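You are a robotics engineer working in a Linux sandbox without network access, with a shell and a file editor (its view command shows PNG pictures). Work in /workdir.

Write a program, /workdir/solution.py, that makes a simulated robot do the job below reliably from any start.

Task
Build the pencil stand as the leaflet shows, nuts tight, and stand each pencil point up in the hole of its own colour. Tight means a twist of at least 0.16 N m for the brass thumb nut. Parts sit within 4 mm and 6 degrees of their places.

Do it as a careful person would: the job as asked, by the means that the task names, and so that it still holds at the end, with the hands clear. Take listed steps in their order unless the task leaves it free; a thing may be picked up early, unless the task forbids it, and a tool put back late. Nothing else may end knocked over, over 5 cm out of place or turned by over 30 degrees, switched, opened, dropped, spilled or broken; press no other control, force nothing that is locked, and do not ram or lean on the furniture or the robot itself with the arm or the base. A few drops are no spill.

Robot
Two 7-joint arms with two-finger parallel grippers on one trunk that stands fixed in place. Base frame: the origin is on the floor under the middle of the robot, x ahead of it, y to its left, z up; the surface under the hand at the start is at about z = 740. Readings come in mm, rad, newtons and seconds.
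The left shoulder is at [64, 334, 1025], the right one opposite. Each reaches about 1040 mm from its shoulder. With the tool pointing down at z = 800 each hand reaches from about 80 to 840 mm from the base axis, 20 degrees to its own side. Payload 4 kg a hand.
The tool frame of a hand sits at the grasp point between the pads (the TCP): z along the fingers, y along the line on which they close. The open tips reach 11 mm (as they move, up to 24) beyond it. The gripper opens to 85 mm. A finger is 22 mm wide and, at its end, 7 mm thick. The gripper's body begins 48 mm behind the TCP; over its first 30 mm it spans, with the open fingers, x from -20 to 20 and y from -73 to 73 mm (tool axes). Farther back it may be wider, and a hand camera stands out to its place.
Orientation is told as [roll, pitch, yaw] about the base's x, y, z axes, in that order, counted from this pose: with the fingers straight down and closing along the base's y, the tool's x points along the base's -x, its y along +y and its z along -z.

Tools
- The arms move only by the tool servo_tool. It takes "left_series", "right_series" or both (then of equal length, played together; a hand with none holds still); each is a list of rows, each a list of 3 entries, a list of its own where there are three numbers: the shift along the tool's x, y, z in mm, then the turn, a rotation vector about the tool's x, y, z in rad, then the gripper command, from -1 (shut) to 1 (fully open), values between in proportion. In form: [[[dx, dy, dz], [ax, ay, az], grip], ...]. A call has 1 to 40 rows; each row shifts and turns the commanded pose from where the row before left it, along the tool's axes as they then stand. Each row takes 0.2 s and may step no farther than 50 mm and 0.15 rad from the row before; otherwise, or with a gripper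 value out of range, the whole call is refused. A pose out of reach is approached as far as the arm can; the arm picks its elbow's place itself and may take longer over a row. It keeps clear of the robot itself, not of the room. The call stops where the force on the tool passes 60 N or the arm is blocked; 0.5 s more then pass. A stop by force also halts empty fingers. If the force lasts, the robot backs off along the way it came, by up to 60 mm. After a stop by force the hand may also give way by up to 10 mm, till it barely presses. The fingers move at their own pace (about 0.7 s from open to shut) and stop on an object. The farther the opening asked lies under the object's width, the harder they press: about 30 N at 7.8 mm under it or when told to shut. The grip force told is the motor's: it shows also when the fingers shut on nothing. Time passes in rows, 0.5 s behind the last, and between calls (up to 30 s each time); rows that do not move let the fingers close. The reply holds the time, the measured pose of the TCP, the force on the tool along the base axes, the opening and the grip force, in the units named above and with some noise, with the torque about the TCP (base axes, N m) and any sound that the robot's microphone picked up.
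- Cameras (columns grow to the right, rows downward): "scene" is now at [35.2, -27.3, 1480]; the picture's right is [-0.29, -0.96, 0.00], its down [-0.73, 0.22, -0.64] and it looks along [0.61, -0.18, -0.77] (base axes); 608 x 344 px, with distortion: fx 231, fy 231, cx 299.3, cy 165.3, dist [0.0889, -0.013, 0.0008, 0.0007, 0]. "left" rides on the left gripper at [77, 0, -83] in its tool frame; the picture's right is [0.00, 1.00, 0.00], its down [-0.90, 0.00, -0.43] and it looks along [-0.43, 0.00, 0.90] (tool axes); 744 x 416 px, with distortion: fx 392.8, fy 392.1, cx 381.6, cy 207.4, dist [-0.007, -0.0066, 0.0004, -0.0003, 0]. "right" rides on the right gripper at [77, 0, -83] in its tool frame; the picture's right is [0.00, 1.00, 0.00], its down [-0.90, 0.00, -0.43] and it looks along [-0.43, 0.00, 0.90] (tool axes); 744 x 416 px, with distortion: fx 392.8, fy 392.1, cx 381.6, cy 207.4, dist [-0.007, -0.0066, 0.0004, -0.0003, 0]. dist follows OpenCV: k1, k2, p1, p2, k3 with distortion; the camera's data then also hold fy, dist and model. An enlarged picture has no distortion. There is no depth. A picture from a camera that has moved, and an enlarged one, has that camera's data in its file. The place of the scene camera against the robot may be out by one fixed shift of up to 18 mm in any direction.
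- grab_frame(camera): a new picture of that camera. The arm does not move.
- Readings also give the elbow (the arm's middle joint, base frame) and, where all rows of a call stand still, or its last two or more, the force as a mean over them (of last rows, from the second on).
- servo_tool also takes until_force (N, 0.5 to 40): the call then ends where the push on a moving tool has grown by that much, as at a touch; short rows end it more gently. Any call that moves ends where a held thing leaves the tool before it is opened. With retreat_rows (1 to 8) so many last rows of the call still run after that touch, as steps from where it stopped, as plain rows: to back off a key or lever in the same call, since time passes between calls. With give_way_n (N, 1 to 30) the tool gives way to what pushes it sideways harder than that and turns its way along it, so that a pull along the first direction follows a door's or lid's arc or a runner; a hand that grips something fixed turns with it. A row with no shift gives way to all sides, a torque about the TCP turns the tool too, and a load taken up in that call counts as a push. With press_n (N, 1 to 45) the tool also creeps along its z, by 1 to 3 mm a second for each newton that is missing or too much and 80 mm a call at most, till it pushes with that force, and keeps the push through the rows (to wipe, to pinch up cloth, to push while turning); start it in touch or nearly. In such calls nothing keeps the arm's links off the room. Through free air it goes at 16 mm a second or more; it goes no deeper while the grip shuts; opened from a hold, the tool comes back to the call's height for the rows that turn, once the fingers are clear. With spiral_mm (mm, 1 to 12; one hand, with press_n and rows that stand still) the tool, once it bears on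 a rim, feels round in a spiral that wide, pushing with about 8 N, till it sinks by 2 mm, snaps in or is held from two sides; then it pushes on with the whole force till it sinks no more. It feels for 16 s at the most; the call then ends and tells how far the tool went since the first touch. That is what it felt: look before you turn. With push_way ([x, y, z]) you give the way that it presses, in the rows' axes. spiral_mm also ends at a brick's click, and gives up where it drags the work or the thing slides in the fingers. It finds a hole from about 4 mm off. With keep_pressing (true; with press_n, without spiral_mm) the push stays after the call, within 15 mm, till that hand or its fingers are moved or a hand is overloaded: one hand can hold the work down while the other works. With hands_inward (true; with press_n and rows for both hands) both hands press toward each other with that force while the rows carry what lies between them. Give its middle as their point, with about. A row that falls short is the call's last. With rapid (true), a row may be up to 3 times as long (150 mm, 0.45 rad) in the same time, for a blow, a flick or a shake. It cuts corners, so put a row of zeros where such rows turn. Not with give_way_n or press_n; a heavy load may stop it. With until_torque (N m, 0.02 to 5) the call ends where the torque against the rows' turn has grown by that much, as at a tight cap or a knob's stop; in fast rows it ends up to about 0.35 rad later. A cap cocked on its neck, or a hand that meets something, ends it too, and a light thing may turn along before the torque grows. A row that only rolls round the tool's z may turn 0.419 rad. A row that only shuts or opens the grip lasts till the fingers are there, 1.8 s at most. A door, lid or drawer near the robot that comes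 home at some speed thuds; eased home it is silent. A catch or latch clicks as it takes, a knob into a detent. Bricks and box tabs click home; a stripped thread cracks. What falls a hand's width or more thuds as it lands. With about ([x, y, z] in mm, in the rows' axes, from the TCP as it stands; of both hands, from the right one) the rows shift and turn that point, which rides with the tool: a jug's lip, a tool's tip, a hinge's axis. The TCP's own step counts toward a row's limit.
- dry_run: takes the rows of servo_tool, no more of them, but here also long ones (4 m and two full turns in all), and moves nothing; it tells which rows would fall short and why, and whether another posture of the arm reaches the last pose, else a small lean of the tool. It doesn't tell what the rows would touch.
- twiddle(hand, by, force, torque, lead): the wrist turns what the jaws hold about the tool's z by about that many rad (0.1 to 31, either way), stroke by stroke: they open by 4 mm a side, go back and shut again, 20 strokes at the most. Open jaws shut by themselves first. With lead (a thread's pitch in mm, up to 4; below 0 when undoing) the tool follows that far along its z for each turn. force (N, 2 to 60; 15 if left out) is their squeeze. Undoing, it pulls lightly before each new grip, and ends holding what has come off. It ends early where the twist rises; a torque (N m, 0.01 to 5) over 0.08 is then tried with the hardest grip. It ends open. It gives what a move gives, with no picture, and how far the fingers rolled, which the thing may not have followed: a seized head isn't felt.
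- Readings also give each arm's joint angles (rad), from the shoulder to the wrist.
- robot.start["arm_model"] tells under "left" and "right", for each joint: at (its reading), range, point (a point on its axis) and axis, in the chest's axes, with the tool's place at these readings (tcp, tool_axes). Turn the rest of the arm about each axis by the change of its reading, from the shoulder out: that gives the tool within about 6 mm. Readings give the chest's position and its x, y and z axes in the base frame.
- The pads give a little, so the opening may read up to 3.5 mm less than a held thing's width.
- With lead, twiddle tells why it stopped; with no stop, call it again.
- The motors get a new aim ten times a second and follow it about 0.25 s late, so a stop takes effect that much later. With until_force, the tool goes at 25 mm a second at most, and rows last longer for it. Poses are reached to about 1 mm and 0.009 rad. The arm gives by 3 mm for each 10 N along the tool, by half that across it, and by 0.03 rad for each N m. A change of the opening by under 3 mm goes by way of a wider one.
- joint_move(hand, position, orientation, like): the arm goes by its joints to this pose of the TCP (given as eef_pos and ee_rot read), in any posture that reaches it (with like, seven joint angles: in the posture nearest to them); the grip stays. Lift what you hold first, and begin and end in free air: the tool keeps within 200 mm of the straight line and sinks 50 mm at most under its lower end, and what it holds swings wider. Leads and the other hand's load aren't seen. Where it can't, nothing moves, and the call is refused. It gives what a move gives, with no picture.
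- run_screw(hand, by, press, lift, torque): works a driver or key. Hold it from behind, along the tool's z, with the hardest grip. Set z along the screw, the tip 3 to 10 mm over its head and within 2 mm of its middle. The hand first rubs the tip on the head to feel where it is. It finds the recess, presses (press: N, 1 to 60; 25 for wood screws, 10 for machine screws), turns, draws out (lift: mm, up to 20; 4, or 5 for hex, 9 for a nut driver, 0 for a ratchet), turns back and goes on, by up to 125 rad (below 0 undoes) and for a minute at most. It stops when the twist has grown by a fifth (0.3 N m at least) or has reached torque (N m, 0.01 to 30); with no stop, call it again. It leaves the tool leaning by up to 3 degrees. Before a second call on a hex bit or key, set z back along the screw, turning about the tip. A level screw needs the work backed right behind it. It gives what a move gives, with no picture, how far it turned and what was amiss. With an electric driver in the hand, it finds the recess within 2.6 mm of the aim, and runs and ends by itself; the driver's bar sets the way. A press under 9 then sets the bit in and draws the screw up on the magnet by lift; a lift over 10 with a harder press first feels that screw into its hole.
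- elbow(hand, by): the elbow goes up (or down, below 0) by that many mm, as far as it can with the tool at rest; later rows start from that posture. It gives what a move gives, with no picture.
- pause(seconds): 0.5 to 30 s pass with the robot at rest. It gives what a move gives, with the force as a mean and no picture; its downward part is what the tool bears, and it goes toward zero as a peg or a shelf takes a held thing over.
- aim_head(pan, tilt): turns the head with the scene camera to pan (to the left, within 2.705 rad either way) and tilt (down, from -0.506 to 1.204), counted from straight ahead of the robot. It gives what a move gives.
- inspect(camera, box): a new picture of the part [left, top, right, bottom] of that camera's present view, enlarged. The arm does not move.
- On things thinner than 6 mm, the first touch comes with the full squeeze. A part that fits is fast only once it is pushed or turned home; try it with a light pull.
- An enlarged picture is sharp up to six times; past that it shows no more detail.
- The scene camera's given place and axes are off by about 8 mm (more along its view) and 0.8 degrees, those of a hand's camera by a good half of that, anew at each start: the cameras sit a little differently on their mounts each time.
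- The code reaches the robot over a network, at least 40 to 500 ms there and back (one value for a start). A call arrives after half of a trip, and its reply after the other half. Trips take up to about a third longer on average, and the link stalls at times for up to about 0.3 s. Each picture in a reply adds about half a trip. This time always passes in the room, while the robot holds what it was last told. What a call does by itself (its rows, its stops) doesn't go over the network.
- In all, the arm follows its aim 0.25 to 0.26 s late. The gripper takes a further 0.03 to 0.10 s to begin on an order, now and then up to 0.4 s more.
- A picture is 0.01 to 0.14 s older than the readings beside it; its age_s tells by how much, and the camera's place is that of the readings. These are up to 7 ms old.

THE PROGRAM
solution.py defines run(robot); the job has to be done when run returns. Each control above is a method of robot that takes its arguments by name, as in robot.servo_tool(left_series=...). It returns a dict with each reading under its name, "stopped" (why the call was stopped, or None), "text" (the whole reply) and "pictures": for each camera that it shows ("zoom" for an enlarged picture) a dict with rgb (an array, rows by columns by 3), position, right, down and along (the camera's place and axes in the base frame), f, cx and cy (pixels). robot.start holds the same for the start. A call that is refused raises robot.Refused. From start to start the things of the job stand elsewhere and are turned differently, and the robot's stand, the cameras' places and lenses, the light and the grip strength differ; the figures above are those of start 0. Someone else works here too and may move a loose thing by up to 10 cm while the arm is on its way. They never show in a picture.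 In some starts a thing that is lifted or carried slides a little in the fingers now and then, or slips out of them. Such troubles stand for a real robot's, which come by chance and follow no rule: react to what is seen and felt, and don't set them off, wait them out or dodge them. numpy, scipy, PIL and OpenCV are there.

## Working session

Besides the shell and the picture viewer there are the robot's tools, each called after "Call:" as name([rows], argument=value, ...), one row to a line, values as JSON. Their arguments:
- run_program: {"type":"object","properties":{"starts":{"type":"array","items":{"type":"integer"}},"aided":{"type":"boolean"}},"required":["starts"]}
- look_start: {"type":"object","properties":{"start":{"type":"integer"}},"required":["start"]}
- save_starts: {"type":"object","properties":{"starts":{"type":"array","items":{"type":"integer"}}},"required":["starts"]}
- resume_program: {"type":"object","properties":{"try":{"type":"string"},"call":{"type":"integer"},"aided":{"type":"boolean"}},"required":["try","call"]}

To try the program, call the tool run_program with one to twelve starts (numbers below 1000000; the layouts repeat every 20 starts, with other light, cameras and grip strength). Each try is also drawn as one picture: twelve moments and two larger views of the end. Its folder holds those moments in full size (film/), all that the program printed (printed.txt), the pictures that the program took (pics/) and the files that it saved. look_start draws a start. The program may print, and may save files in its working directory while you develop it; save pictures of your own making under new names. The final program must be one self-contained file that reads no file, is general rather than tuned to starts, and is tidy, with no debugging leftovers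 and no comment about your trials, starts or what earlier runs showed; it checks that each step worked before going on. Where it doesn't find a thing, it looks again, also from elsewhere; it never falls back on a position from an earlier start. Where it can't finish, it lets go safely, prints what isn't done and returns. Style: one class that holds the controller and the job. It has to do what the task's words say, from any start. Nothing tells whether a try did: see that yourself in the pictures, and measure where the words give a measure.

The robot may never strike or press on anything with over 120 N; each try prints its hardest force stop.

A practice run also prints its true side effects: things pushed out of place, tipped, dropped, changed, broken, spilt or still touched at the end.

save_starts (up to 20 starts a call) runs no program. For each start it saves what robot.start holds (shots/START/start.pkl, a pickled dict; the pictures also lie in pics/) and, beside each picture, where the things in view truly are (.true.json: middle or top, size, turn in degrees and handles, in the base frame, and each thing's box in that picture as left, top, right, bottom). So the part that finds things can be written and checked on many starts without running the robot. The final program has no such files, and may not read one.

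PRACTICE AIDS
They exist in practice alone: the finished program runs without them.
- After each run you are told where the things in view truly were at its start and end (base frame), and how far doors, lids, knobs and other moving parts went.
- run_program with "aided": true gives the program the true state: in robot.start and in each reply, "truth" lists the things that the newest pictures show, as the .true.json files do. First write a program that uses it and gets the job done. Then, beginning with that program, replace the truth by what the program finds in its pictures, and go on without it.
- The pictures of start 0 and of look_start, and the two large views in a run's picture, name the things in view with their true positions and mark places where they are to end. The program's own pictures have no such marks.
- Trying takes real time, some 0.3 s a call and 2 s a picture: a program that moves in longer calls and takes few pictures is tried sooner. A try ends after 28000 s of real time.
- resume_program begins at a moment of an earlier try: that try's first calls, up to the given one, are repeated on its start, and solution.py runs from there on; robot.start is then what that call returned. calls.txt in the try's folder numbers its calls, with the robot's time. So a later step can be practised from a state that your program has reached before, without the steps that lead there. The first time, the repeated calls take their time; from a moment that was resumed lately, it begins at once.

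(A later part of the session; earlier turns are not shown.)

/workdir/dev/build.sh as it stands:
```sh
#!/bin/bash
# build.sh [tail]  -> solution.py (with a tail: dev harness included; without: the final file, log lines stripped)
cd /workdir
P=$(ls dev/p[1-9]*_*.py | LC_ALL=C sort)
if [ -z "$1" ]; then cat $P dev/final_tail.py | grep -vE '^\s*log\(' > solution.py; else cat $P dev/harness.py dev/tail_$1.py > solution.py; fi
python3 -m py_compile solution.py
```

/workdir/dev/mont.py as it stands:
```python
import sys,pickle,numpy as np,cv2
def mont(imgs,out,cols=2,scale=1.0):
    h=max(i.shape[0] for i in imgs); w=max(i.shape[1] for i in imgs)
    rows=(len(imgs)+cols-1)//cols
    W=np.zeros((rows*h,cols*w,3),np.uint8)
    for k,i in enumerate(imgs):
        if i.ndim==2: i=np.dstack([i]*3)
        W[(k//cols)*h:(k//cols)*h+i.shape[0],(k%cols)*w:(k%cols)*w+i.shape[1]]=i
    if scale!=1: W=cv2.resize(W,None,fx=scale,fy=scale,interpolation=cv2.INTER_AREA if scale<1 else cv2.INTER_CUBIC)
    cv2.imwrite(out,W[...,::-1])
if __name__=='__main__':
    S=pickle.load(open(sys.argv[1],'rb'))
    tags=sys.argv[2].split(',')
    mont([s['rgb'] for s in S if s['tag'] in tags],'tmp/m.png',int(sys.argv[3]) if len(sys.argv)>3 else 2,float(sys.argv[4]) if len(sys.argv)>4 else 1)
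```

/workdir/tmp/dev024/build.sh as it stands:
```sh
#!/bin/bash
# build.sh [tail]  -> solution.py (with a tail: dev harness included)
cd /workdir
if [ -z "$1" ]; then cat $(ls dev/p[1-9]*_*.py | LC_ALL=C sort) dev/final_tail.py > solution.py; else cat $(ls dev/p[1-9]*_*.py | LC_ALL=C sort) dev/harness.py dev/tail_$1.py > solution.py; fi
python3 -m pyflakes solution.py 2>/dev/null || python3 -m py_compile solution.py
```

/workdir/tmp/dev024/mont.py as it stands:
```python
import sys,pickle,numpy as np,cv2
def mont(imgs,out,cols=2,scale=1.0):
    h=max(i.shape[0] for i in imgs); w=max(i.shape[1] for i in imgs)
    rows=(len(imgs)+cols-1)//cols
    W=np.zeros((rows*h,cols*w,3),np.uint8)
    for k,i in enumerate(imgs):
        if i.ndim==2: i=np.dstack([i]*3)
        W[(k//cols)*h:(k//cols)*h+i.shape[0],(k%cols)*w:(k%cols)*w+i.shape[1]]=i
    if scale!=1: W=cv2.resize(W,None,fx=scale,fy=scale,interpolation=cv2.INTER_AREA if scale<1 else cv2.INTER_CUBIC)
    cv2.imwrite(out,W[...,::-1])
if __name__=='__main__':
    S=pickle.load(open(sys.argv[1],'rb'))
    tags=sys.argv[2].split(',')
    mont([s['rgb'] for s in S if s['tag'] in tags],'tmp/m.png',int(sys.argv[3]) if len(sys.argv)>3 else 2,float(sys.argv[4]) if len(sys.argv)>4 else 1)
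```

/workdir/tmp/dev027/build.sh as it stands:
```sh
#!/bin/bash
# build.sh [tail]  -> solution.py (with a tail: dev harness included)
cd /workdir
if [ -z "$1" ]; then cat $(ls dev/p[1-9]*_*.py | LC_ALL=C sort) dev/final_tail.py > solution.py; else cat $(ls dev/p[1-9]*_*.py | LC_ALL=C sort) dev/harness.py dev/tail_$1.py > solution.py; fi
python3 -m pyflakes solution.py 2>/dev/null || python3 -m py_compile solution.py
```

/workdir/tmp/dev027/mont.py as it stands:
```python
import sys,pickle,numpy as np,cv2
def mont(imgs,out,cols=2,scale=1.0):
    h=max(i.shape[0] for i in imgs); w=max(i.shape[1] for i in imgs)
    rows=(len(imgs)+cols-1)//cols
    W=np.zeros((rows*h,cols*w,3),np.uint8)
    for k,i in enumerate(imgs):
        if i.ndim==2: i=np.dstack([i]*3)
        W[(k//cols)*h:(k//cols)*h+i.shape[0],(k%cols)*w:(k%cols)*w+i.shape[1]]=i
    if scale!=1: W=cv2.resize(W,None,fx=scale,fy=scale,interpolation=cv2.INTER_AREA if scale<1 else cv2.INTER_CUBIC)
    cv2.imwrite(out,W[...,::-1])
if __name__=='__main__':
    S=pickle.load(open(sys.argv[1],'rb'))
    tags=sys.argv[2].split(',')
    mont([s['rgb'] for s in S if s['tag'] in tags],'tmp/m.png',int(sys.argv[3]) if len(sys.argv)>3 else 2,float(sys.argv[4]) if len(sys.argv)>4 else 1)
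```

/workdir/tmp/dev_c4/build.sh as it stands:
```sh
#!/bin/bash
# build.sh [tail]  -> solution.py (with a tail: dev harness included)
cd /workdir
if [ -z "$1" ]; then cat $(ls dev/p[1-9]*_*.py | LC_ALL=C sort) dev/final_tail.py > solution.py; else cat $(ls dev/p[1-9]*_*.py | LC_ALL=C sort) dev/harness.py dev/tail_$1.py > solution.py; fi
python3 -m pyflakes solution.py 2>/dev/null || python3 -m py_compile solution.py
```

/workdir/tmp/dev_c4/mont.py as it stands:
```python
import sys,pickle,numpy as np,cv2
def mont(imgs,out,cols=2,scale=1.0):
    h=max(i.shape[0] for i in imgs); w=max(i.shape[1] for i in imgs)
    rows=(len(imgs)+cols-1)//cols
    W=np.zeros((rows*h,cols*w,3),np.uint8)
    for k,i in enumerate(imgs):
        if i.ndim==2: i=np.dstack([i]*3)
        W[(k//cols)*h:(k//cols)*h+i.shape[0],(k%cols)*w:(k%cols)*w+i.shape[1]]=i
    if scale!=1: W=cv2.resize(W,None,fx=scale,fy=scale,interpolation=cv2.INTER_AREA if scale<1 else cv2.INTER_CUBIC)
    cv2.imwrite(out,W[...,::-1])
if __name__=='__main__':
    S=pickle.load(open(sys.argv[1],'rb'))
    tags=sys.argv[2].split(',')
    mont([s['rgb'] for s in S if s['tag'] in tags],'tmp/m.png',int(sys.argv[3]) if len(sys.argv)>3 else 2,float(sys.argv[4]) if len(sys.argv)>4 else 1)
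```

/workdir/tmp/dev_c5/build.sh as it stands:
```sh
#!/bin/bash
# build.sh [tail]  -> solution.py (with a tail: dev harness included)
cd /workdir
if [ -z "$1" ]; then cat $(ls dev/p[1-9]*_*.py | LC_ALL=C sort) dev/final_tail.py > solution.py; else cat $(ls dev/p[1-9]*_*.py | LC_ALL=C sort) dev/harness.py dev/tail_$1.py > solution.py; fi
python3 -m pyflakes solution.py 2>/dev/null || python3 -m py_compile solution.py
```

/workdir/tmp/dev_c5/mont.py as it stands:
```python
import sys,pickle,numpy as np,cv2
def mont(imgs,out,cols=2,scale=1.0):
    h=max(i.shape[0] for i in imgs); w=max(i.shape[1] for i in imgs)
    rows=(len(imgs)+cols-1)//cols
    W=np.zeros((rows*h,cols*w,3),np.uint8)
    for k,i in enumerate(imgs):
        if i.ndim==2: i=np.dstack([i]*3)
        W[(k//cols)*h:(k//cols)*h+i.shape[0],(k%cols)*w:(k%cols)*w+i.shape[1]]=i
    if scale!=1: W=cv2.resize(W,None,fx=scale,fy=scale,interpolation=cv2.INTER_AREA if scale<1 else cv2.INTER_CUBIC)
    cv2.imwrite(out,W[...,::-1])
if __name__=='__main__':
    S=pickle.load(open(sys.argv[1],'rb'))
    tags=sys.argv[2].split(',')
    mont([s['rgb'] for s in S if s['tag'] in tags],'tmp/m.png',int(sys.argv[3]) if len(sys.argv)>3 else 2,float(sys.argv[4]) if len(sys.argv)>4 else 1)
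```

```bash
cd /workdir; dev/build.sh; wc solution.py; awk 'length>120' solution.py | wc -l; grep -nE "log\(|open\(|pickle|truth" solution.py; cp solution.py tmp/solution_032.py
```

```text
 1893 12660 97130 solution.py
0
229:    tint = np.log(colours[:, [0, 2]] / colours[:, 1:2])
590:            evidence += side * facing * np.clip(math.log(around_lip / lip ** 2 / 2.15), -0.6, 1)
701:    tint = np.linalg.norm(np.log(colours[..., ::2] / colours[..., 1:2]), axis=-1, keepdims=True)
746:    d = np.log(np.add(a, 35) / np.add(b, 35))
```

Call:
run_program(starts=[86,87,88,89,90,91,92,93,94,95,96,97])

```text
start 86: the program ran to its end; ended at 1880 s after 656 calls; force stops 0; side effects: none; picture: runs/032_start86/film.png
truly, at the start (base frame, mm): stone stand base middle [617.0, -208.0, 786.0], turned -92.0 degrees; walnut spacer middle [485.0, 29.0, 765.0], turned 164.0 degrees; walnut spacer middle [786.0, -13.0, 765.0], turned 94.0 degrees; walnut spacer middle [784.0, -276.0, 765.0], turned -175.0 degrees; colour wheel ring middle [638.0, 160.0, 764.0], turned -15.0 degrees; teal brush cup middle [494.0, -34.0, 782.0], turned -83.0 degrees; signal red pencil middle [670.0, -530.0, 760.0], turned 176.0 degrees; bright orange pencil middle [681.0, -406.0, 760.0], turned 176.0 degrees; canary yellow pencil middle [668.0, -605.0, 760.0], turned -4.0 degrees; meadow green pencil middle [675.0, -455.0, 760.0], turned 176.0 degrees; lake teal pencil middle [685.0, -356.0, 760.0], turned 176.0 degrees; true blue pencil middle [672.0, -555.0, 760.0], turned -4.0 degrees; royal purple pencil middle [673.0, -480.0, 760.0], turned 176.0 degrees; lotus pink pencil middle [665.0, -630.0, 760.0], turned 176.0 degrees; chalk white pencil middle [681.0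, -431.0, 760.0], turned 176.0 degrees; mist grey pencil middle [666.0, -580.0, 760.0], turned 176.0 degrees
truly, at the end (base frame, mm): stone stand base middle [618.0, -209.0, 786.0], turned -92.0 degrees; walnut spacer middle [583.0, -217.0, 791.0], turned 112.0 degrees; colour wheel ring middle [618.0, -208.0, 820.0], turned 149.0 degrees; teal brush cup middle [618.0, -207.0, 808.0], turned -107.0 degrees; signal red pencil middle [589.0, -256.0, 843.0], turned 103.0 degrees; bright orange pencil middle [569.0, -235.0, 844.0], turned 141.0 degrees; canary yellow pencil middle [562.0, -207.0, 843.0], turned 50.0 degrees; meadow green pencil middle [570.0, -179.0, 844.0], turned -148.0 degrees; lake teal pencil middle [591.0, -159.0, 843.0], turned 165.0 degrees; true blue pencil middle [619.0, -152.0, 843.0], turned -134.0 degrees; royal purple pencil middle [647.0, -161.0, 843.0], turned 89.0 degrees; lotus pink pencil middle [667.0, -182.0, 843.0], turned 68.0 degrees; chalk white pencil middle [674.0, -210.0, 843.0], turned -143.0 degrees; mist grey pencil middle [666.0, -238.0, 843.0], turned -122.0 degrees; coal black pencil middle [645.0, -258.0, 843.0], turned -102.0 degrees; bark brown pencil middle [617.0, -265.0, 844.0], turned -115.0 degrees

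start 87: the program ran to its end; ended at 1549 s after 608 calls; force stops 0; side effects: none; picture: runs/032_start87/film.png
truly, at the start (base frame, mm): stone stand base middle [569.0, -206.0, 786.0], turned -8.0 degrees; walnut spacer middle [414.0, -216.0, 765.0], turned -45.0 degrees; walnut spacer middle [469.0, -86.0, 748.0], turned 88.0 degrees; walnut spacer middle [696.0, -64.0, 765.0], turned -34.0 degrees; colour wheel ring middle [588.0, 160.0, 764.0], turned -15.0 degrees; teal brush cup middle [715.0, -128.0, 782.0], turned 135.0 degrees; signal red pencil middle [608.0, -515.0, 760.0], turned -179.0 degrees; bright orange pencil middle [608.0, -390.0, 760.0], turned -179.0 degrees; canary yellow pencil middle [613.0, -590.0, 760.0], turned 1.0 degrees; meadow green pencil middle [607.0, -440.0, 760.0], turned -179.0 degrees; lake teal pencil middle [608.0, -340.0, 760.0], turned -179.0 degrees; true blue pencil middle [612.0, -540.0, 760.0], turned 1.0 degrees; royal purple pencil middle [607.0, -465.0, 760.0], turned -179.0 degrees; lotus pink pencil middle [611.0, -615.0, 760.0], turned -179.0 degrees; chalk white pencil middle [611.0, -415.0, 760.0], turned -179.0 degrees; mist grey pencil middle [609.0, -565.0, 760.0], turned -179.0 degrees
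truly, at the end (base frame, mm): stone stand base middle [569.0, -206.0, 786.0], turned -8.0 degrees; walnut spacer middle [597.0, -184.0, 791.0], turned -46.0 degrees; walnut spacer middle [573.0, -240.0, 791.0], turned 91.0 degrees; walnut spacer middle [536.0, -192.0, 791.0], turned -75.0 degrees; colour wheel ring middle [568.0, -206.0, 820.0], turned -7.0 degrees; teal brush cup middle [568.0, -206.0, 808.0], turned 118.0 degrees; signal red pencil middle [575.0, -151.0, 843.0], turned 168.0 degrees; bright orange pencil middle [602.0, -161.0, 843.0], turned 82.0 degrees; canary yellow pencil middle [620.0, -184.0, 843.0], turned -96.0 degrees; meadow green pencil middle [623.0, -213.0, 843.0], turned -129.0 degrees; lake teal pencil middle [612.0, -240.0, 843.0], turned -158.0 degrees; true blue pencil middle [590.0, -258.0, 843.0], turned 2.0 degrees; royal purple pencil middle [561.0, -262.0, 843.0], turned 121.0 degrees; lotus pink pencil middle [534.0, -251.0, 843.0], turned 96.0 degrees; chalk white pencil middle [516.0, -227.0, 844.0], turned 87.0 degrees; mist grey pencil middle [512.0, -199.0, 843.0], turned -106.0 degrees

start 88: the program ran to its end; ended at 1656 s after 636 calls; force stops 0; side effects: none; picture: runs/032_start88/film.png
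truly, at the start (base frame, mm): stone stand base middle [645.0, -187.0, 786.0], turned -65.0 degrees; walnut spacer middle [671.0, -1.0, 773.0], turned 0.0 degrees; walnut spacer middle [523.0, -175.0, 765.0], turned 23.0 degrees; walnut spacer middle [398.0, 54.0, 765.0], turned 179.0 degrees; colour wheel ring middle [588.0, 160.0, 764.0], turned -15.0 degrees; teal brush cup middle [723.0, 67.0, 782.0], turned -129.0 degrees; signal red pencil middle [635.0, -516.0, 760.0], turned -176.0 degrees; bright orange pencil middle [628.0, -391.0, 760.0], turned -176.0 degrees; canary yellow pencil middle [644.0, -590.0, 760.0], turned 4.0 degrees; meadow green pencil middle [630.0, -441.0, 760.0], turned -176.0 degrees; lake teal pencil middle [625.0, -341.0, 760.0], turned -176.0 degrees; true blue pencil middle [640.0, -541.0, 760.0], turned 4.0 degrees; royal purple pencil middle [631.0, -466.0, 760.0], turned -176.0 degrees; lotus pink pencil middle [643.0, -616.0, 760.0], turned -176.0 degrees; chalk white pencil middle [632.0, -416.0, 760.0], turned -176.0 degrees; mist grey pencil middle [638.0, -566.0, 760.0], turned -176.0 degrees
truly, at the end (base frame, mm): stone stand base middle [644.0, -188.0, 786.0], turned -66.0 degrees; walnut spacer middle [617.0, -211.0, 791.0], turned -14.0 degrees; walnut spacer middle [677.0, -200.0, 791.0], turned 31.0 degrees; walnut spacer middle [638.0, -153.0, 791.0], turned 154.0 degrees; colour wheel ring middle [643.0, -188.0, 820.0], turned 54.0 degrees; teal brush cup middle [643.0, -187.0, 808.0], turned -155.0 degrees; signal red pencil middle [598.0, -156.0, 843.0], turned 179.0 degrees; bright orange pencil middle [620.0, -136.0, 843.0], turned 144.0 degrees; canary yellow pencil middle [649.0, -132.0, 843.0],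 turned -53.0 degrees; meadow green pencil middle [676.0, -142.0, 843.0], turned 63.0 degrees; lake teal pencil middle [695.0, -164.0, 843.0], turned 82.0 degrees; true blue pencil middle [699.0, -193.0, 843.0], turned 31.0 degrees; royal purple pencil middle [689.0, -220.0, 843.0], turned -164.0 degrees; lotus pink pencil middle [667.0, -238.0, 843.0], turned 60.0 degrees; chalk white pencil middle [638.0, -243.0, 843.0], turned 130.0 degrees; mist grey pencil middle [611.0, -233.0, 843.0], turned 105.0 degrees
Trouble with nut 1: the nut slipped out of the right hand.

start 89: the program ran to its end; ended at 1730 s after 714 calls; force stops 0; side effects: none; picture: runs/032_start89/film.png
truly, at the start (base frame, mm): stone stand base middle [582.0, -191.0, 786.0], turned 15.0 degrees; walnut spacer middle [392.0, 19.0, 765.0], turned -147.0 degrees; walnut spacer middle [456.0, -161.0, 765.0], turned -34.0 degrees; walnut spacer middle [539.0, -34.0, 773.0], turned 103.0 degrees; colour wheel ring middle [577.0, 151.0, 764.0], turned -14.0 degrees; teal brush cup middle [711.0, -134.0, 782.0], turned -2.0 degrees; signal red pencil middle [638.0, -515.0, 760.0], turned -177.0 degrees; bright orange pencil middle [634.0, -390.0, 760.0], turned -177.0 degrees; canary yellow pencil middle [646.0, -590.0, 760.0], turned 3.0 degrees; meadow green pencil middle [634.0, -440.0, 760.0], turned -177.0 degrees; lake teal pencil middle [631.0, -340.0, 760.0], turned -177.0 degrees; true blue pencil middle [643.0, -540.0, 760.0], turned 3.0 degrees; royal purple pencil middle [636.0, -465.0, 760.0], turned -177.0 degrees; lotus pink pencil middle [645.0, -615.0, 760.0], turned -177.0 degrees; chalk white pencil middle [637.0, -415.0, 760.0], turned -177.0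 degrees; mist grey pencil middle [641.0, -565.0, 760.0], turned -177.0 degrees
truly, at the end (base frame, mm): stone stand base middle [581.0, -191.0, 786.0], turned 15.0 degrees; walnut spacer middle [545.0, -192.0, 791.0], turned -178.0 degrees; walnut spacer middle [599.0, -160.0, 791.0], turned -48.0 degrees; walnut spacer middle [599.0, -222.0, 791.0], turned 77.0 degrees; colour wheel ring middle [581.0, -191.0, 820.0], turned 15.0 degrees; teal brush cup middle [581.0, -192.0, 808.0], turned 5.0 degrees; signal red pencil middle [566.0, -136.0, 843.0], turned 137.0 degrees; bright orange pencil middle [595.0, -136.0, 843.0], turned 127.0 degrees; canary yellow pencil middle [621.0, -151.0, 844.0], turned -130.0 degrees; meadow green pencil middle [636.0, -177.0, 843.0], turned -133.0 degrees; lake teal pencil middle [636.0, -205.0, 843.0], turned -146.0 degrees; true blue pencil middle [621.0, -231.0, 843.0], turned 15.0 degrees; royal purple pencil middle [596.0, -245.0, 843.0], turned 141.0 degrees; lotus pink pencil middle [567.0, -245.0, 843.0], turned 132.0 degrees; chalk white pencil middle [542.0, -230.0, 843.0], turned 102.0 degrees; mist grey pencil middle [528.0, -205.0, 843.0], turned 82.0 degrees
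Trouble with nut 2: the nut has moved.

start 90: the program ran to its end; ended at 1914 s after 705 calls; force stops 0; side effects: none; picture: runs/032_start90/film.png
truly, at the start (base frame, mm): stone stand base middle [578.0, -190.0, 786.0], turned -90.0 degrees; walnut spacer middle [723.0, 61.0, 765.0], turned -55.0 degrees; walnut spacer middle [432.0, -238.0, 765.0], turned 147.0 degrees; walnut spacer middle [635.0, 4.0, 773.0], turned -42.0 degrees; colour wheel ring middle [588.0, 160.0, 764.0], turned -15.0 degrees; teal brush cup middle [695.0, -229.0, 782.0], turned 130.0 degrees; signal red pencil middle [593.0, -504.0, 760.0], turned -179.0 degrees; bright orange pencil middle [592.0, -379.0, 760.0], turned -179.0 degrees; canary yellow pencil middle [599.0, -579.0, 760.0], turned 1.0 degrees; meadow green pencil middle [591.0, -429.0, 760.0], turned -179.0 degrees; lake teal pencil middle [591.0, -329.0, 760.0], turned -179.0 degrees; true blue pencil middle [597.0, -529.0, 760.0], turned 1.0 degrees; royal purple pencil middle [592.0, -454.0, 760.0], turned -179.0 degrees; lotus pink pencil middle [597.0, -604.0, 760.0], turned -179.0 degrees; chalk white pencil middle [594.0, -404.0, 760.0], turned -179.0 degrees; mist grey pencil middle [594.0, -554.0, 760.0], turned -179.0 degrees
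truly, at the end (base frame, mm): stone stand base middle [578.0, -191.0, 786.0], turned -90.0 degrees; walnut spacer middle [587.0, -156.0, 791.0], turned -48.0 degrees; walnut spacer middle [603.0, -216.0, 791.0], turned 144.0 degrees; walnut spacer middle [543.0, -200.0, 791.0], turned -48.0 degrees; colour wheel ring middle [578.0, -190.0, 820.0], turned 30.0 degrees; teal brush cup middle [578.0, -190.0, 808.0], turned 145.0 degrees; signal red pencil middle [551.0, -142.0, 843.0], turned 173.0 degrees; bright orange pencil middle [578.0, -134.0, 843.0], turned 143.0 degrees; canary yellow pencil middle [606.0, -142.0, 844.0], turned -109.0 degrees; meadow green pencil middle [627.0, -162.0, 843.0], turned 79.0 degrees; lake teal pencil middle [634.0, -190.0, 843.0], turned -135.0 degrees; true blue pencil middle [626.0, -219.0, 843.0], turned -88.0 degrees; royal purple pencil middle [606.0, -239.0, 843.0], turned 166.0 degrees; lotus pink pencil middle [577.0, -246.0, 843.0], turned 146.0 degrees; chalk white pencil middle [550.0, -238.0, 843.0], turned 88.0 degrees; mist grey pencil middle [529.0, -218.0, 843.0], turned 78.0 degrees
Trouble with nut 1: the nut did not take its thread.

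start 91: the program ran to its end; ended at 1769 s after 633 calls; force stops 0; side effects: none; picture: runs/032_start91/film.png
truly, at the start (base frame, mm): stone stand base middle [516.0, -239.0, 786.0], turned 19.0 degrees; walnut spacer middle [700.0, -319.0, 765.0], turned 5.0 degrees; walnut spacer middle [404.0, -28.0, 765.0], turned 102.0 degrees; walnut spacer middle [728.0, -275.0, 765.0], turned 77.0 degrees; colour wheel ring middle [597.0, 107.0, 764.0], turned -17.0 degrees; teal brush cup middle [715.0, -182.0, 782.0], turned -1.0 degrees; signal red pencil middle [611.0, -577.0, 760.0], turned 180.0 degrees; bright orange pencil middle [614.0, -452.0, 760.0], turned 180.0 degrees; canary yellow pencil middle [614.0, -652.0, 760.0], turned 0.0 degrees; meadow green pencil middle [611.0, -502.0, 760.0], turned 180.0 degrees; lake teal pencil middle [614.0, -402.0, 760.0], turned 180.0 degrees; true blue pencil middle [615.0, -602.0, 760.0], turned 0.0 degrees; royal purple pencil middle [611.0, -527.0, 760.0], turned 180.0 degrees; lotus pink pencil middle [612.0, -677.0, 760.0], turned 180.0 degrees; chalk white pencil middle [616.0, -477.0, 760.0], turned 180.0 degrees; mist grey pencil middle [611.0, -627.0, 760.0], turned 180.0 degrees
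truly, at the end (base frame, mm): stone stand base middle [516.0, -240.0, 786.0], turned 20.0 degrees; walnut spacer middle [481.0, -242.0, 791.0], turned 79.0 degrees; walnut spacer middle [536.0, -268.0, 791.0], turned 121.0 degrees; colour wheel ring middle [517.0, -240.0, 820.0], turned 20.0 degrees; teal brush cup middle [515.0, -240.0, 808.0], turned 1.0 degrees; signal red pencil middle [497.0, -188.0, 844.0], turned 170.0 degrees; bright orange pencil middle [527.0, -185.0, 843.0], turned 116.0 degrees; canary yellow pencil middle [553.0, -197.0, 843.0], turned 112.0 degrees; meadow green pencil middle [569.0, -221.0, 843.0], turned 55.0 degrees; lake teal pencil middle [572.0, -250.0, 843.0], turned -128.0 degrees; true blue pencil middle [560.0, -276.0, 843.0], turned 40.0 degrees; royal purple pencil middle [535.0, -292.0, 843.0], turned 170.0 degrees; lotus pink pencil middle [507.0, -295.0, 843.0], turned 139.0 degrees; chalk white pencil middle [480.0, -283.0, 844.0], turned 166.0 degrees; mist grey pencil middle [464.0, -259.0, 843.0], turned 65.0 degrees; coal black pencil middle [462.0, -230.0, 843.0], turned 47.0 degrees
Trouble with the teal pencil: the pencil has moved.

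start 92: the program ran to its end; ended at 1968 s after 727 calls; force stops 0; side effects: none; picture: runs/032_start92/film.png
truly, at the start (base frame, mm): stone stand base middle [557.0, -196.0, 786.0], turned -93.0 degrees; walnut spacer middle [522.0, -93.0, 765.0], turned -114.0 degrees; walnut spacer middle [443.0, -33.0, 765.0], turned 152.0 degrees; walnut spacer middle [443.0, 115.0, 765.0], turned 24.0 degrees; colour wheel ring middle [588.0, 160.0, 764.0], turned -15.0 degrees; teal brush cup middle [697.0, -134.0, 782.0], turned 124.0 degrees; signal red pencil middle [593.0, -520.0, 760.0], turned -179.0 degrees; bright orange pencil middle [592.0, -395.0, 760.0], turned -179.0 degrees; canary yellow pencil middle [599.0, -595.0, 760.0], turned 1.0 degrees; meadow green pencil middle [591.0, -445.0, 760.0], turned -179.0 degrees; lake teal pencil middle [590.0, -345.0, 760.0], turned -179.0 degrees; true blue pencil middle [597.0, -545.0, 760.0], turned 1.0 degrees; royal purple pencil middle [591.0, -470.0, 760.0], turned -179.0 degrees; lotus pink pencil middle [597.0, -620.0, 760.0], turned -179.0 degrees; chalk white pencil middle [594.0, -420.0, 760.0], turned -179.0 degrees; mist grey pencil middle [594.0, -570.0, 760.0], turned -179.0 degrees
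truly, at the end (base frame, mm): stone stand base middle [558.0, -196.0, 786.0], turned -93.0 degrees; walnut spacer middle [568.0, -162.0, 791.0], turned -138.0 degrees; walnut spacer middle [582.0, -223.0, 791.0], turned 121.0 degrees; walnut spacer middle [523.0, -203.0, 791.0], turned -5.0 degrees; colour wheel ring middle [558.0, -195.0, 820.0], turned 26.0 degrees; teal brush cup middle [558.0, -195.0, 808.0], turned 124.0 degrees; signal red pencil middle [533.0, -145.0, 844.0], turned -141.0 degrees; bright orange pencil middle [561.0, -139.0, 844.0], turned 152.0 degrees; canary yellow pencil middle [589.0, -148.0, 843.0], turned 143.0 degrees; meadow green pencil middle [609.0, -171.0, 843.0], turned 62.0 degrees; lake teal pencil middle [614.0, -199.0, 843.0], turned -163.0 degrees; true blue pencil middle [605.0, -227.0, 844.0], turned -97.0 degrees; royal purple pencil middle [583.0, -246.0, 843.0], turned -176.0 degrees; lotus pink pencil middle [554.0, -251.0, 843.0], turned 138.0 degrees; chalk white pencil middle [527.0, -242.0, 843.0], turned 110.0 degrees; mist grey pencil middle [508.0, -220.0, 843.0], turned 68.0 degrees
Trouble with nut 3: the nut has moved.
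Trouble with the yellow pencil: the yellow pencil is not to be seen.

start 93: the program ran to its end; ended at 1809 s after 738 calls; force stops 0; side effects: none; picture: runs/032_start93/film.png
truly, at the start (base frame, mm): stone stand base middle [656.0, -305.0, 786.0], turned -166.0 degrees; walnut spacer middle [508.0, -346.0, 765.0], turned 116.0 degrees; walnut spacer middle [719.0, -121.0, 765.0], turned 120.0 degrees; walnut spacer middle [563.0, -135.0, 773.0], turned 160.0 degrees; colour wheel ring middle [588.0, 60.0, 764.0], turned -15.0 degrees; teal brush cup middle [446.0, -166.0, 782.0], turned -18.0 degrees; signal red pencil middle [618.0, -627.0, 760.0], turned 177.0 degrees; bright orange pencil middle [625.0, -502.0, 760.0], turned 177.0 degrees; canary yellow pencil middle [618.0, -702.0, 760.0], turned -3.0 degrees; meadow green pencil middle [621.0, -552.0, 760.0], turned 177.0 degrees; lake teal pencil middle [627.0, -452.0, 760.0], turned 177.0 degrees; true blue pencil middle [620.0, -652.0, 760.0], turned -3.0 degrees; royal purple pencil middle [620.0, -577.0, 760.0], turned 177.0 degrees; lotus pink pencil middle [615.0, -727.0, 760.0], turned 177.0 degrees; chalk white pencil middle [626.0, -527.0, 760.0], turned 177.0 degrees; mist grey pencil middle [615.0, -677.0, 760.0], turned 177.0 degrees
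truly, at the end (base frame, mm): stone stand base middle [656.0, -305.0, 786.0], turned -166.0 degrees; walnut spacer middle [692.0, -306.0, 791.0], turned 115.0 degrees; walnut spacer middle [639.0, -275.0, 791.0], turned 93.0 degrees; walnut spacer middle [638.0, -335.0, 791.0], turned 147.0 degrees; colour wheel ring middle [656.0, -305.0, 820.0], turned 73.0 degrees; teal brush cup middle [656.0, -306.0, 808.0], turned -46.0 degrees; signal red pencil middle [603.0, -290.0, 843.0], turned -175.0 degrees; bright orange pencil middle [617.0, -264.0, 843.0], turned 175.0 degrees; canary yellow pencil middle [643.0, -251.0, 843.0], turned -131.0 degrees; meadow green pencil middle [672.0, -251.0, 843.0], turned 121.0 degrees; lake teal pencil middle [697.0, -267.0, 843.0], turned 88.0 degrees; true blue pencil middle [711.0, -292.0, 843.0], turned -120.0 degrees; royal purple pencil middle [710.0, -321.0, 843.0], turned -149.0 degrees; lotus pink pencil middle [695.0, -346.0, 844.0], turned 17.0 degrees; chalk white pencil middle [670.0, -360.0, 843.0], turned -13.0 degrees; mist grey pencil middle [640.0, -359.0, 843.0], turned 118.0 degrees
Trouble with nut 1: the fingers did not close on the nut.

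start 94: the program ran to its end; ended at 1823 s after 651 calls; force stops 0; side effects: none; picture: runs/032_start94/film.png
truly, at the start (base frame, mm): stone stand base middle [502.0, -199.0, 786.0], turned 86.0 degrees; walnut spacer middle [494.0, 117.0, 765.0], turned 86.0 degrees; walnut spacer middle [446.0, 25.0, 765.0], turned 159.0 degrees; walnut spacer middle [633.0, -198.0, 765.0], turned 161.0 degrees; colour wheel ring middle [638.0, 160.0, 764.0], turned -15.0 degrees; teal brush cup middle [768.0, -178.0, 782.0], turned 2.0 degrees; signal red pencil middle [677.0, -530.0, 760.0], turned -177.0 degrees; bright orange pencil middle [672.0, -405.0, 760.0], turned -177.0 degrees; canary yellow pencil middle [686.0, -604.0, 760.0], turned 3.0 degrees; meadow green pencil middle [673.0, -455.0, 760.0], turned -177.0 degrees; lake teal pencil middle [669.0, -355.0, 760.0], turned -177.0 degrees; true blue pencil middle [683.0, -554.0, 760.0], turned 3.0 degrees; royal purple pencil middle [674.0, -480.0, 760.0], turned -177.0 degrees; lotus pink pencil middle [685.0, -629.0, 760.0], turned -177.0 degrees; chalk white pencil middle [676.0, -429.0, 760.0], turned -177.0 degrees; mist grey pencil middle [680.0, -579.0, 760.0], turned -177.0 degrees
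truly, at the end (base frame, mm): stone stand base middle [503.0, -198.0, 786.0], turned 86.0 degrees; walnut spacer middle [480.0, -171.0, 791.0], turned 57.0 degrees; walnut spacer middle [492.0, -232.0, 791.0], turned 130.0 degrees; walnut spacer middle [538.0, -191.0, 791.0], turned 169.0 degrees; colour wheel ring middle [503.0, -197.0, 820.0], turned -154.0 degrees; teal brush cup middle [502.0, -198.0, 808.0], turned 15.0 degrees; signal red pencil middle [527.0, -248.0, 843.0], turned 177.0 degrees; bright orange pencil middle [498.0, -253.0, 843.0], turned 122.0 degrees; canary yellow pencil middle [471.0, -244.0, 843.0], turned -77.0 degrees; meadow green pencil middle [453.0, -222.0, 843.0], turned 89.0 degrees; lake teal pencil middle [448.0, -194.0, 843.0], turned -143.0 degrees; true blue pencil middle [457.0, -166.0, 843.0], turned 32.0 degrees; royal purple pencil middle [479.0, -147.0, 843.0], turned 168.0 degrees; lotus pink pencil middle [508.0, -142.0, 843.0], turned 126.0 degrees; chalk white pencil middle [535.0, -152.0, 843.0], turned 117.0 degrees; mist grey pencil middle [554.0, -174.0, 843.0], turned 81.0 degrees
Trouble with ring 1: the ring slipped out of the right hand.

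start 95: the program ran to its end; ended at 1806 s after 744 calls; force stops 0; side effects: none; picture: runs/032_start95/film.png
truly, at the start (base frame, mm): stone stand base middle [670.0, -212.0, 786.0], turned 87.0 degrees; walnut spacer middle [458.0, -184.0, 765.0], turned 58.0 degrees; walnut spacer middle [455.0, -109.0, 765.0], turned 44.0 degrees; walnut spacer middle [451.0, -17.0, 765.0], turned -45.0 degrees; colour wheel ring middle [588.0, 160.0, 764.0], turned -15.0 degrees; teal brush cup middle [655.0, -117.0, 776.0], turned -49.0 degrees; signal red pencil middle [606.0, -532.0, 760.0], turned 174.0 degrees; bright orange pencil middle [621.0, -408.0, 760.0], turned 174.0 degrees; canary yellow pencil middle [603.0, -608.0, 760.0], turned -6.0 degrees; meadow green pencil middle [614.0, -458.0, 760.0], turned 174.0 degrees; lake teal pencil middle [626.0, -359.0, 760.0], turned 174.0 degrees; true blue pencil middle [608.0, -558.0, 760.0], turned -6.0 degrees; royal purple pencil middle [611.0, -483.0, 760.0], turned 174.0 degrees; lotus pink pencil middle [598.0, -632.0, 760.0], turned 174.0 degrees; chalk white pencil middle [621.0, -433.0, 760.0], turned 174.0 degrees; mist grey pencil middle [601.0, -582.0, 760.0], turned 174.0 degrees
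truly, at the end (base frame, mm): stone stand base middle [670.0, -210.0, 786.0], turned 87.0 degrees; walnut spacer middle [704.0, -203.0, 791.0], turned 49.0 degrees; walnut spacer middle [659.0, -245.0, 791.0], turned 34.0 degrees; walnut spacer middle [645.0, -184.0, 791.0], turned -75.0 degrees; colour wheel ring middle [669.0, -211.0, 820.0], turned -151.0 degrees; teal brush cup middle [668.0, -210.0, 808.0], turned -164.0 degrees; signal red pencil middle [696.0, -260.0, 843.0], turned 180.0 degrees; bright orange pencil middle [668.0, -266.0, 844.0], turned 154.0 degrees; canary yellow pencil middle [640.0, -258.0, 844.0], turned 179.0 degrees; meadow green pencil middle [620.0, -237.0, 843.0], turned 84.0 degrees; lake teal pencil middle [613.0, -209.0, 844.0], turned 118.0 degrees; true blue pencil middle [622.0, -181.0, 843.0], turned 28.0 degrees; royal purple pencil middle [643.0, -161.0, 844.0], turned -1.0 degrees; lotus pink pencil middle [671.0, -155.0, 844.0], turned -19.0 degrees; chalk white pencil middle [699.0, -163.0, 844.0], turned -60.0 degrees; mist grey pencil middle [719.0, -184.0, 843.0], turned 86.0 degrees
Trouble with spacer 1: the spacer has moved.

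start 96: the program ran to its end; ended at 1978 s after 695 calls; force stops 0; side effects: none; picture: runs/032_start96/film.png
truly, at the start (base frame, mm): stone stand base middle [626.0, -210.0, 786.0], turned -85.0 degrees; walnut spacer middle [778.0, -227.0, 765.0], turned 72.0 degrees; walnut spacer middle [510.0, -76.0, 765.0], turned -142.0 degrees; walnut spacer middle [766.0, -58.0, 765.0], turned -51.0 degrees; colour wheel ring middle [638.0, 160.0, 764.0], turned -15.0 degrees; teal brush cup middle [489.0, 100.0, 782.0], turned 81.0 degrees; signal red pencil middle [639.0, -511.0, 760.0], turned 178.0 degrees; bright orange pencil middle [646.0, -386.0, 760.0], turned 178.0 degrees; canary yellow pencil middle [641.0, -586.0, 760.0], turned -2.0 degrees; meadow green pencil middle [642.0, -436.0, 760.0], turned 178.0 degrees; lake teal pencil middle [647.0, -336.0, 760.0], turned 178.0 degrees; true blue pencil middle [642.0, -536.0, 760.0], turned -2.0 degrees; royal purple pencil middle [641.0, -461.0, 760.0], turned 178.0 degrees; lotus pink pencil middle [638.0, -611.0, 760.0], turned 178.0 degrees; chalk white pencil middle [647.0, -411.0, 760.0], turned 178.0 degrees; mist grey pencil middle [638.0, -561.0, 760.0], turned 178.0 degrees
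truly, at the end (base frame, mm): stone stand base middle [626.0, -210.0, 786.0], turned -85.0 degrees; walnut spacer middle [653.0, -233.0, 791.0], turned 53.0 degrees; walnut spacer middle [593.0, -221.0, 791.0], turned -145.0 degrees; walnut spacer middle [632.0, -175.0, 791.0], turned -46.0 degrees; colour wheel ring middle [626.0, -210.0, 820.0], turned 154.0 degrees; teal brush cup middle [626.0, -209.0, 808.0], turned 54.0 degrees; signal red pencil middle [602.0, -260.0, 843.0], turned 142.0 degrees; bright orange pencil middle [580.0, -242.0, 843.0], turned 81.0 degrees; canary yellow pencil middle [571.0, -214.0, 844.0], turned -57.0 degrees; meadow green pencil middle [576.0, -185.0, 843.0], turned -161.0 degrees; lake teal pencil middle [595.0, -164.0, 843.0], turned 173.0 degrees; true blue pencil middle [622.0, -154.0, 844.0], turned 161.0 degrees; royal purple pencil middle [651.0, -159.0, 843.0], turned 104.0 degrees; lotus pink pencil middle [673.0, -178.0, 843.0], turned 96.0 degrees; chalk white pencil middle [682.0, -206.0, 843.0], turned -160.0 degrees; mist grey pencil middle [677.0, -234.0, 843.0], turned -139.0 degrees
Trouble with nut 2: the nut has moved.
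Trouble with the teal pencil: a finger touched something beside the pencil.

start 97: the program ran to its end; ended at 2079 s after 890 calls; force stops 0; side effects: none; picture: runs/032_start97/film.png
truly, at the start (base frame, mm): stone stand base middle [573.0, -173.0, 786.0], turned -87.0 degrees; walnut spacer middle [688.0, -206.0, 765.0], turned -66.0 degrees; walnut spacer middle [733.0, -98.0, 765.0], turned -44.0 degrees; walnut spacer middle [434.0, -99.0, 765.0], turned 173.0 degrees; colour wheel ring middle [608.0, 158.0, 764.0], turned -20.0 degrees; teal brush cup middle [554.0, -52.0, 790.0], turned 76.0 degrees; signal red pencil middle [638.0, -503.0, 760.0], turned -173.0 degrees; bright orange pencil middle [625.0, -378.0, 760.0], turned -173.0 degrees; canary yellow pencil middle [652.0, -577.0, 760.0], turned 7.0 degrees; meadow green pencil middle [629.0, -428.0, 760.0], turned -173.0 degrees; lake teal pencil middle [619.0, -329.0, 760.0], turned -173.0 degrees; true blue pencil middle [645.0, -527.0, 760.0], turned 7.0 degrees; royal purple pencil middle [632.0, -453.0, 760.0], turned -173.0 degrees; lotus pink pencil middle [653.0, -602.0, 760.0], turned -173.0 degrees; chalk white pencil middle [630.0, -403.0, 760.0], turned -173.0 degrees; mist grey pencil middle [645.0, -552.0, 760.0], turned -173.0 degrees
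truly, at the end (base frame, mm): stone stand base middle [576.0, -175.0, 786.0], turned -89.0 degrees; walnut spacer middle [602.0, -199.0, 791.0], turned -72.0 degrees; walnut spacer middle [585.0, -141.0, 791.0], turned -52.0 degrees; walnut spacer middle [543.0, -184.0, 791.0], turned 161.0 degrees; colour wheel ring middle [577.0, -176.0, 820.0], turned 151.0 degrees; teal brush cup middle [577.0, -176.0, 808.0], turned 91.0 degrees; signal red pencil middle [550.0, -224.0, 843.0], turned 126.0 degrees; bright orange pencil middle [529.0, -204.0, 843.0], turned 49.0 degrees; canary yellow pencil middle [521.0, -176.0, 843.0], turned 27.0 degrees; meadow green pencil middle [528.0, -148.0, 843.0], turned -138.0 degrees; lake teal pencil middle [548.0, -127.0, 843.0], turned 171.0 degrees; true blue pencil middle [576.0, -120.0, 843.0], turned -60.0 degrees; royal purple pencil middle [604.0, -127.0, 843.0], turned 97.0 degrees; lotus pink pencil middle [625.0, -147.0, 843.0], turned 67.0 degrees; chalk white pencil middle [632.0, -175.0, 843.0], turned -129.0 degrees; mist grey pencil middle [626.0, -203.0, 843.0], turned -155.0 degrees
Trouble with nut 1: the nut slipped out of the right hand.
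Trouble with nut 3: the nut slipped out of the right hand.
```

```bash
cd /workdir; cat tmp/ends.py; python3 tmp/ends.py 032; ls runs/032_start86 runs/032_start86/film; for s in 86 87 88 89 90 91 92 93 94 95 96 97; do echo $s $(grep -c twiddle runs/032_start$s/calls.txt); done; grep twiddle runs/032_start86/calls.txt | head; head -c 600 runs/032_start86/printed.txt
```

```text
import sys, glob, os, cv2, numpy as np
sys.path.insert(0, 'dev')
from mont import mont
run = sys.argv[1]
dirs = sorted(glob.glob('runs/%s_start*' % run), key=lambda d: int(d.split('start')[1]))
for part, sel in enumerate((dirs[:6], dirs[6:])):
    ims = []
    for d in sel:
        z = sorted(glob.glob(d + '/pics/*_zoom.png'), key=lambda f: int(os.path.basename(f).split('_')[0]))[-2:]
        for f in z:
            im = cv2.imread(f)[..., ::-1]
            h, w = im.shape[:2]
            im = np.ascontiguousarray(im[:, (w - h) // 2:(w + h) // 2])
            im = cv2.resize(im, (440, 440))
            cv2.putText(im, d.split('start')[1], (5, 25), 0, 0.9, (255, 255, 0), 2)
            ims.append(im)
    if ims: mont(ims, 'tmp/ends%d.png' % part, 4, 1)
runs/032_start86:
calls.txt
film
film.png
pics
printed.txt
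solution.py

runs/032_start86/film:
00_0s.png
01_48s.png
02_74s.png
03_135s.png
04_195s.png
05_278s.png
06_446s.png
07_769s.png
08_1156s.png
09_1508s.png
10_1672s.png
11_1880s.png
86 12
87 12
88 12
89 12
90 12
91 12
92 12
93 12
94 12
95 12
96 12
97 12
129 377.2 s twiddle
130 445.9 s twiddle
131 496.1 s twiddle
132 507.7 s twiddle
154 609.2 s twiddle
155 679.4 s twiddle
158 715.1 s twiddle
159 726.2 s twiddle
197 865.3 s twiddle
198 934.6 s twiddle
```

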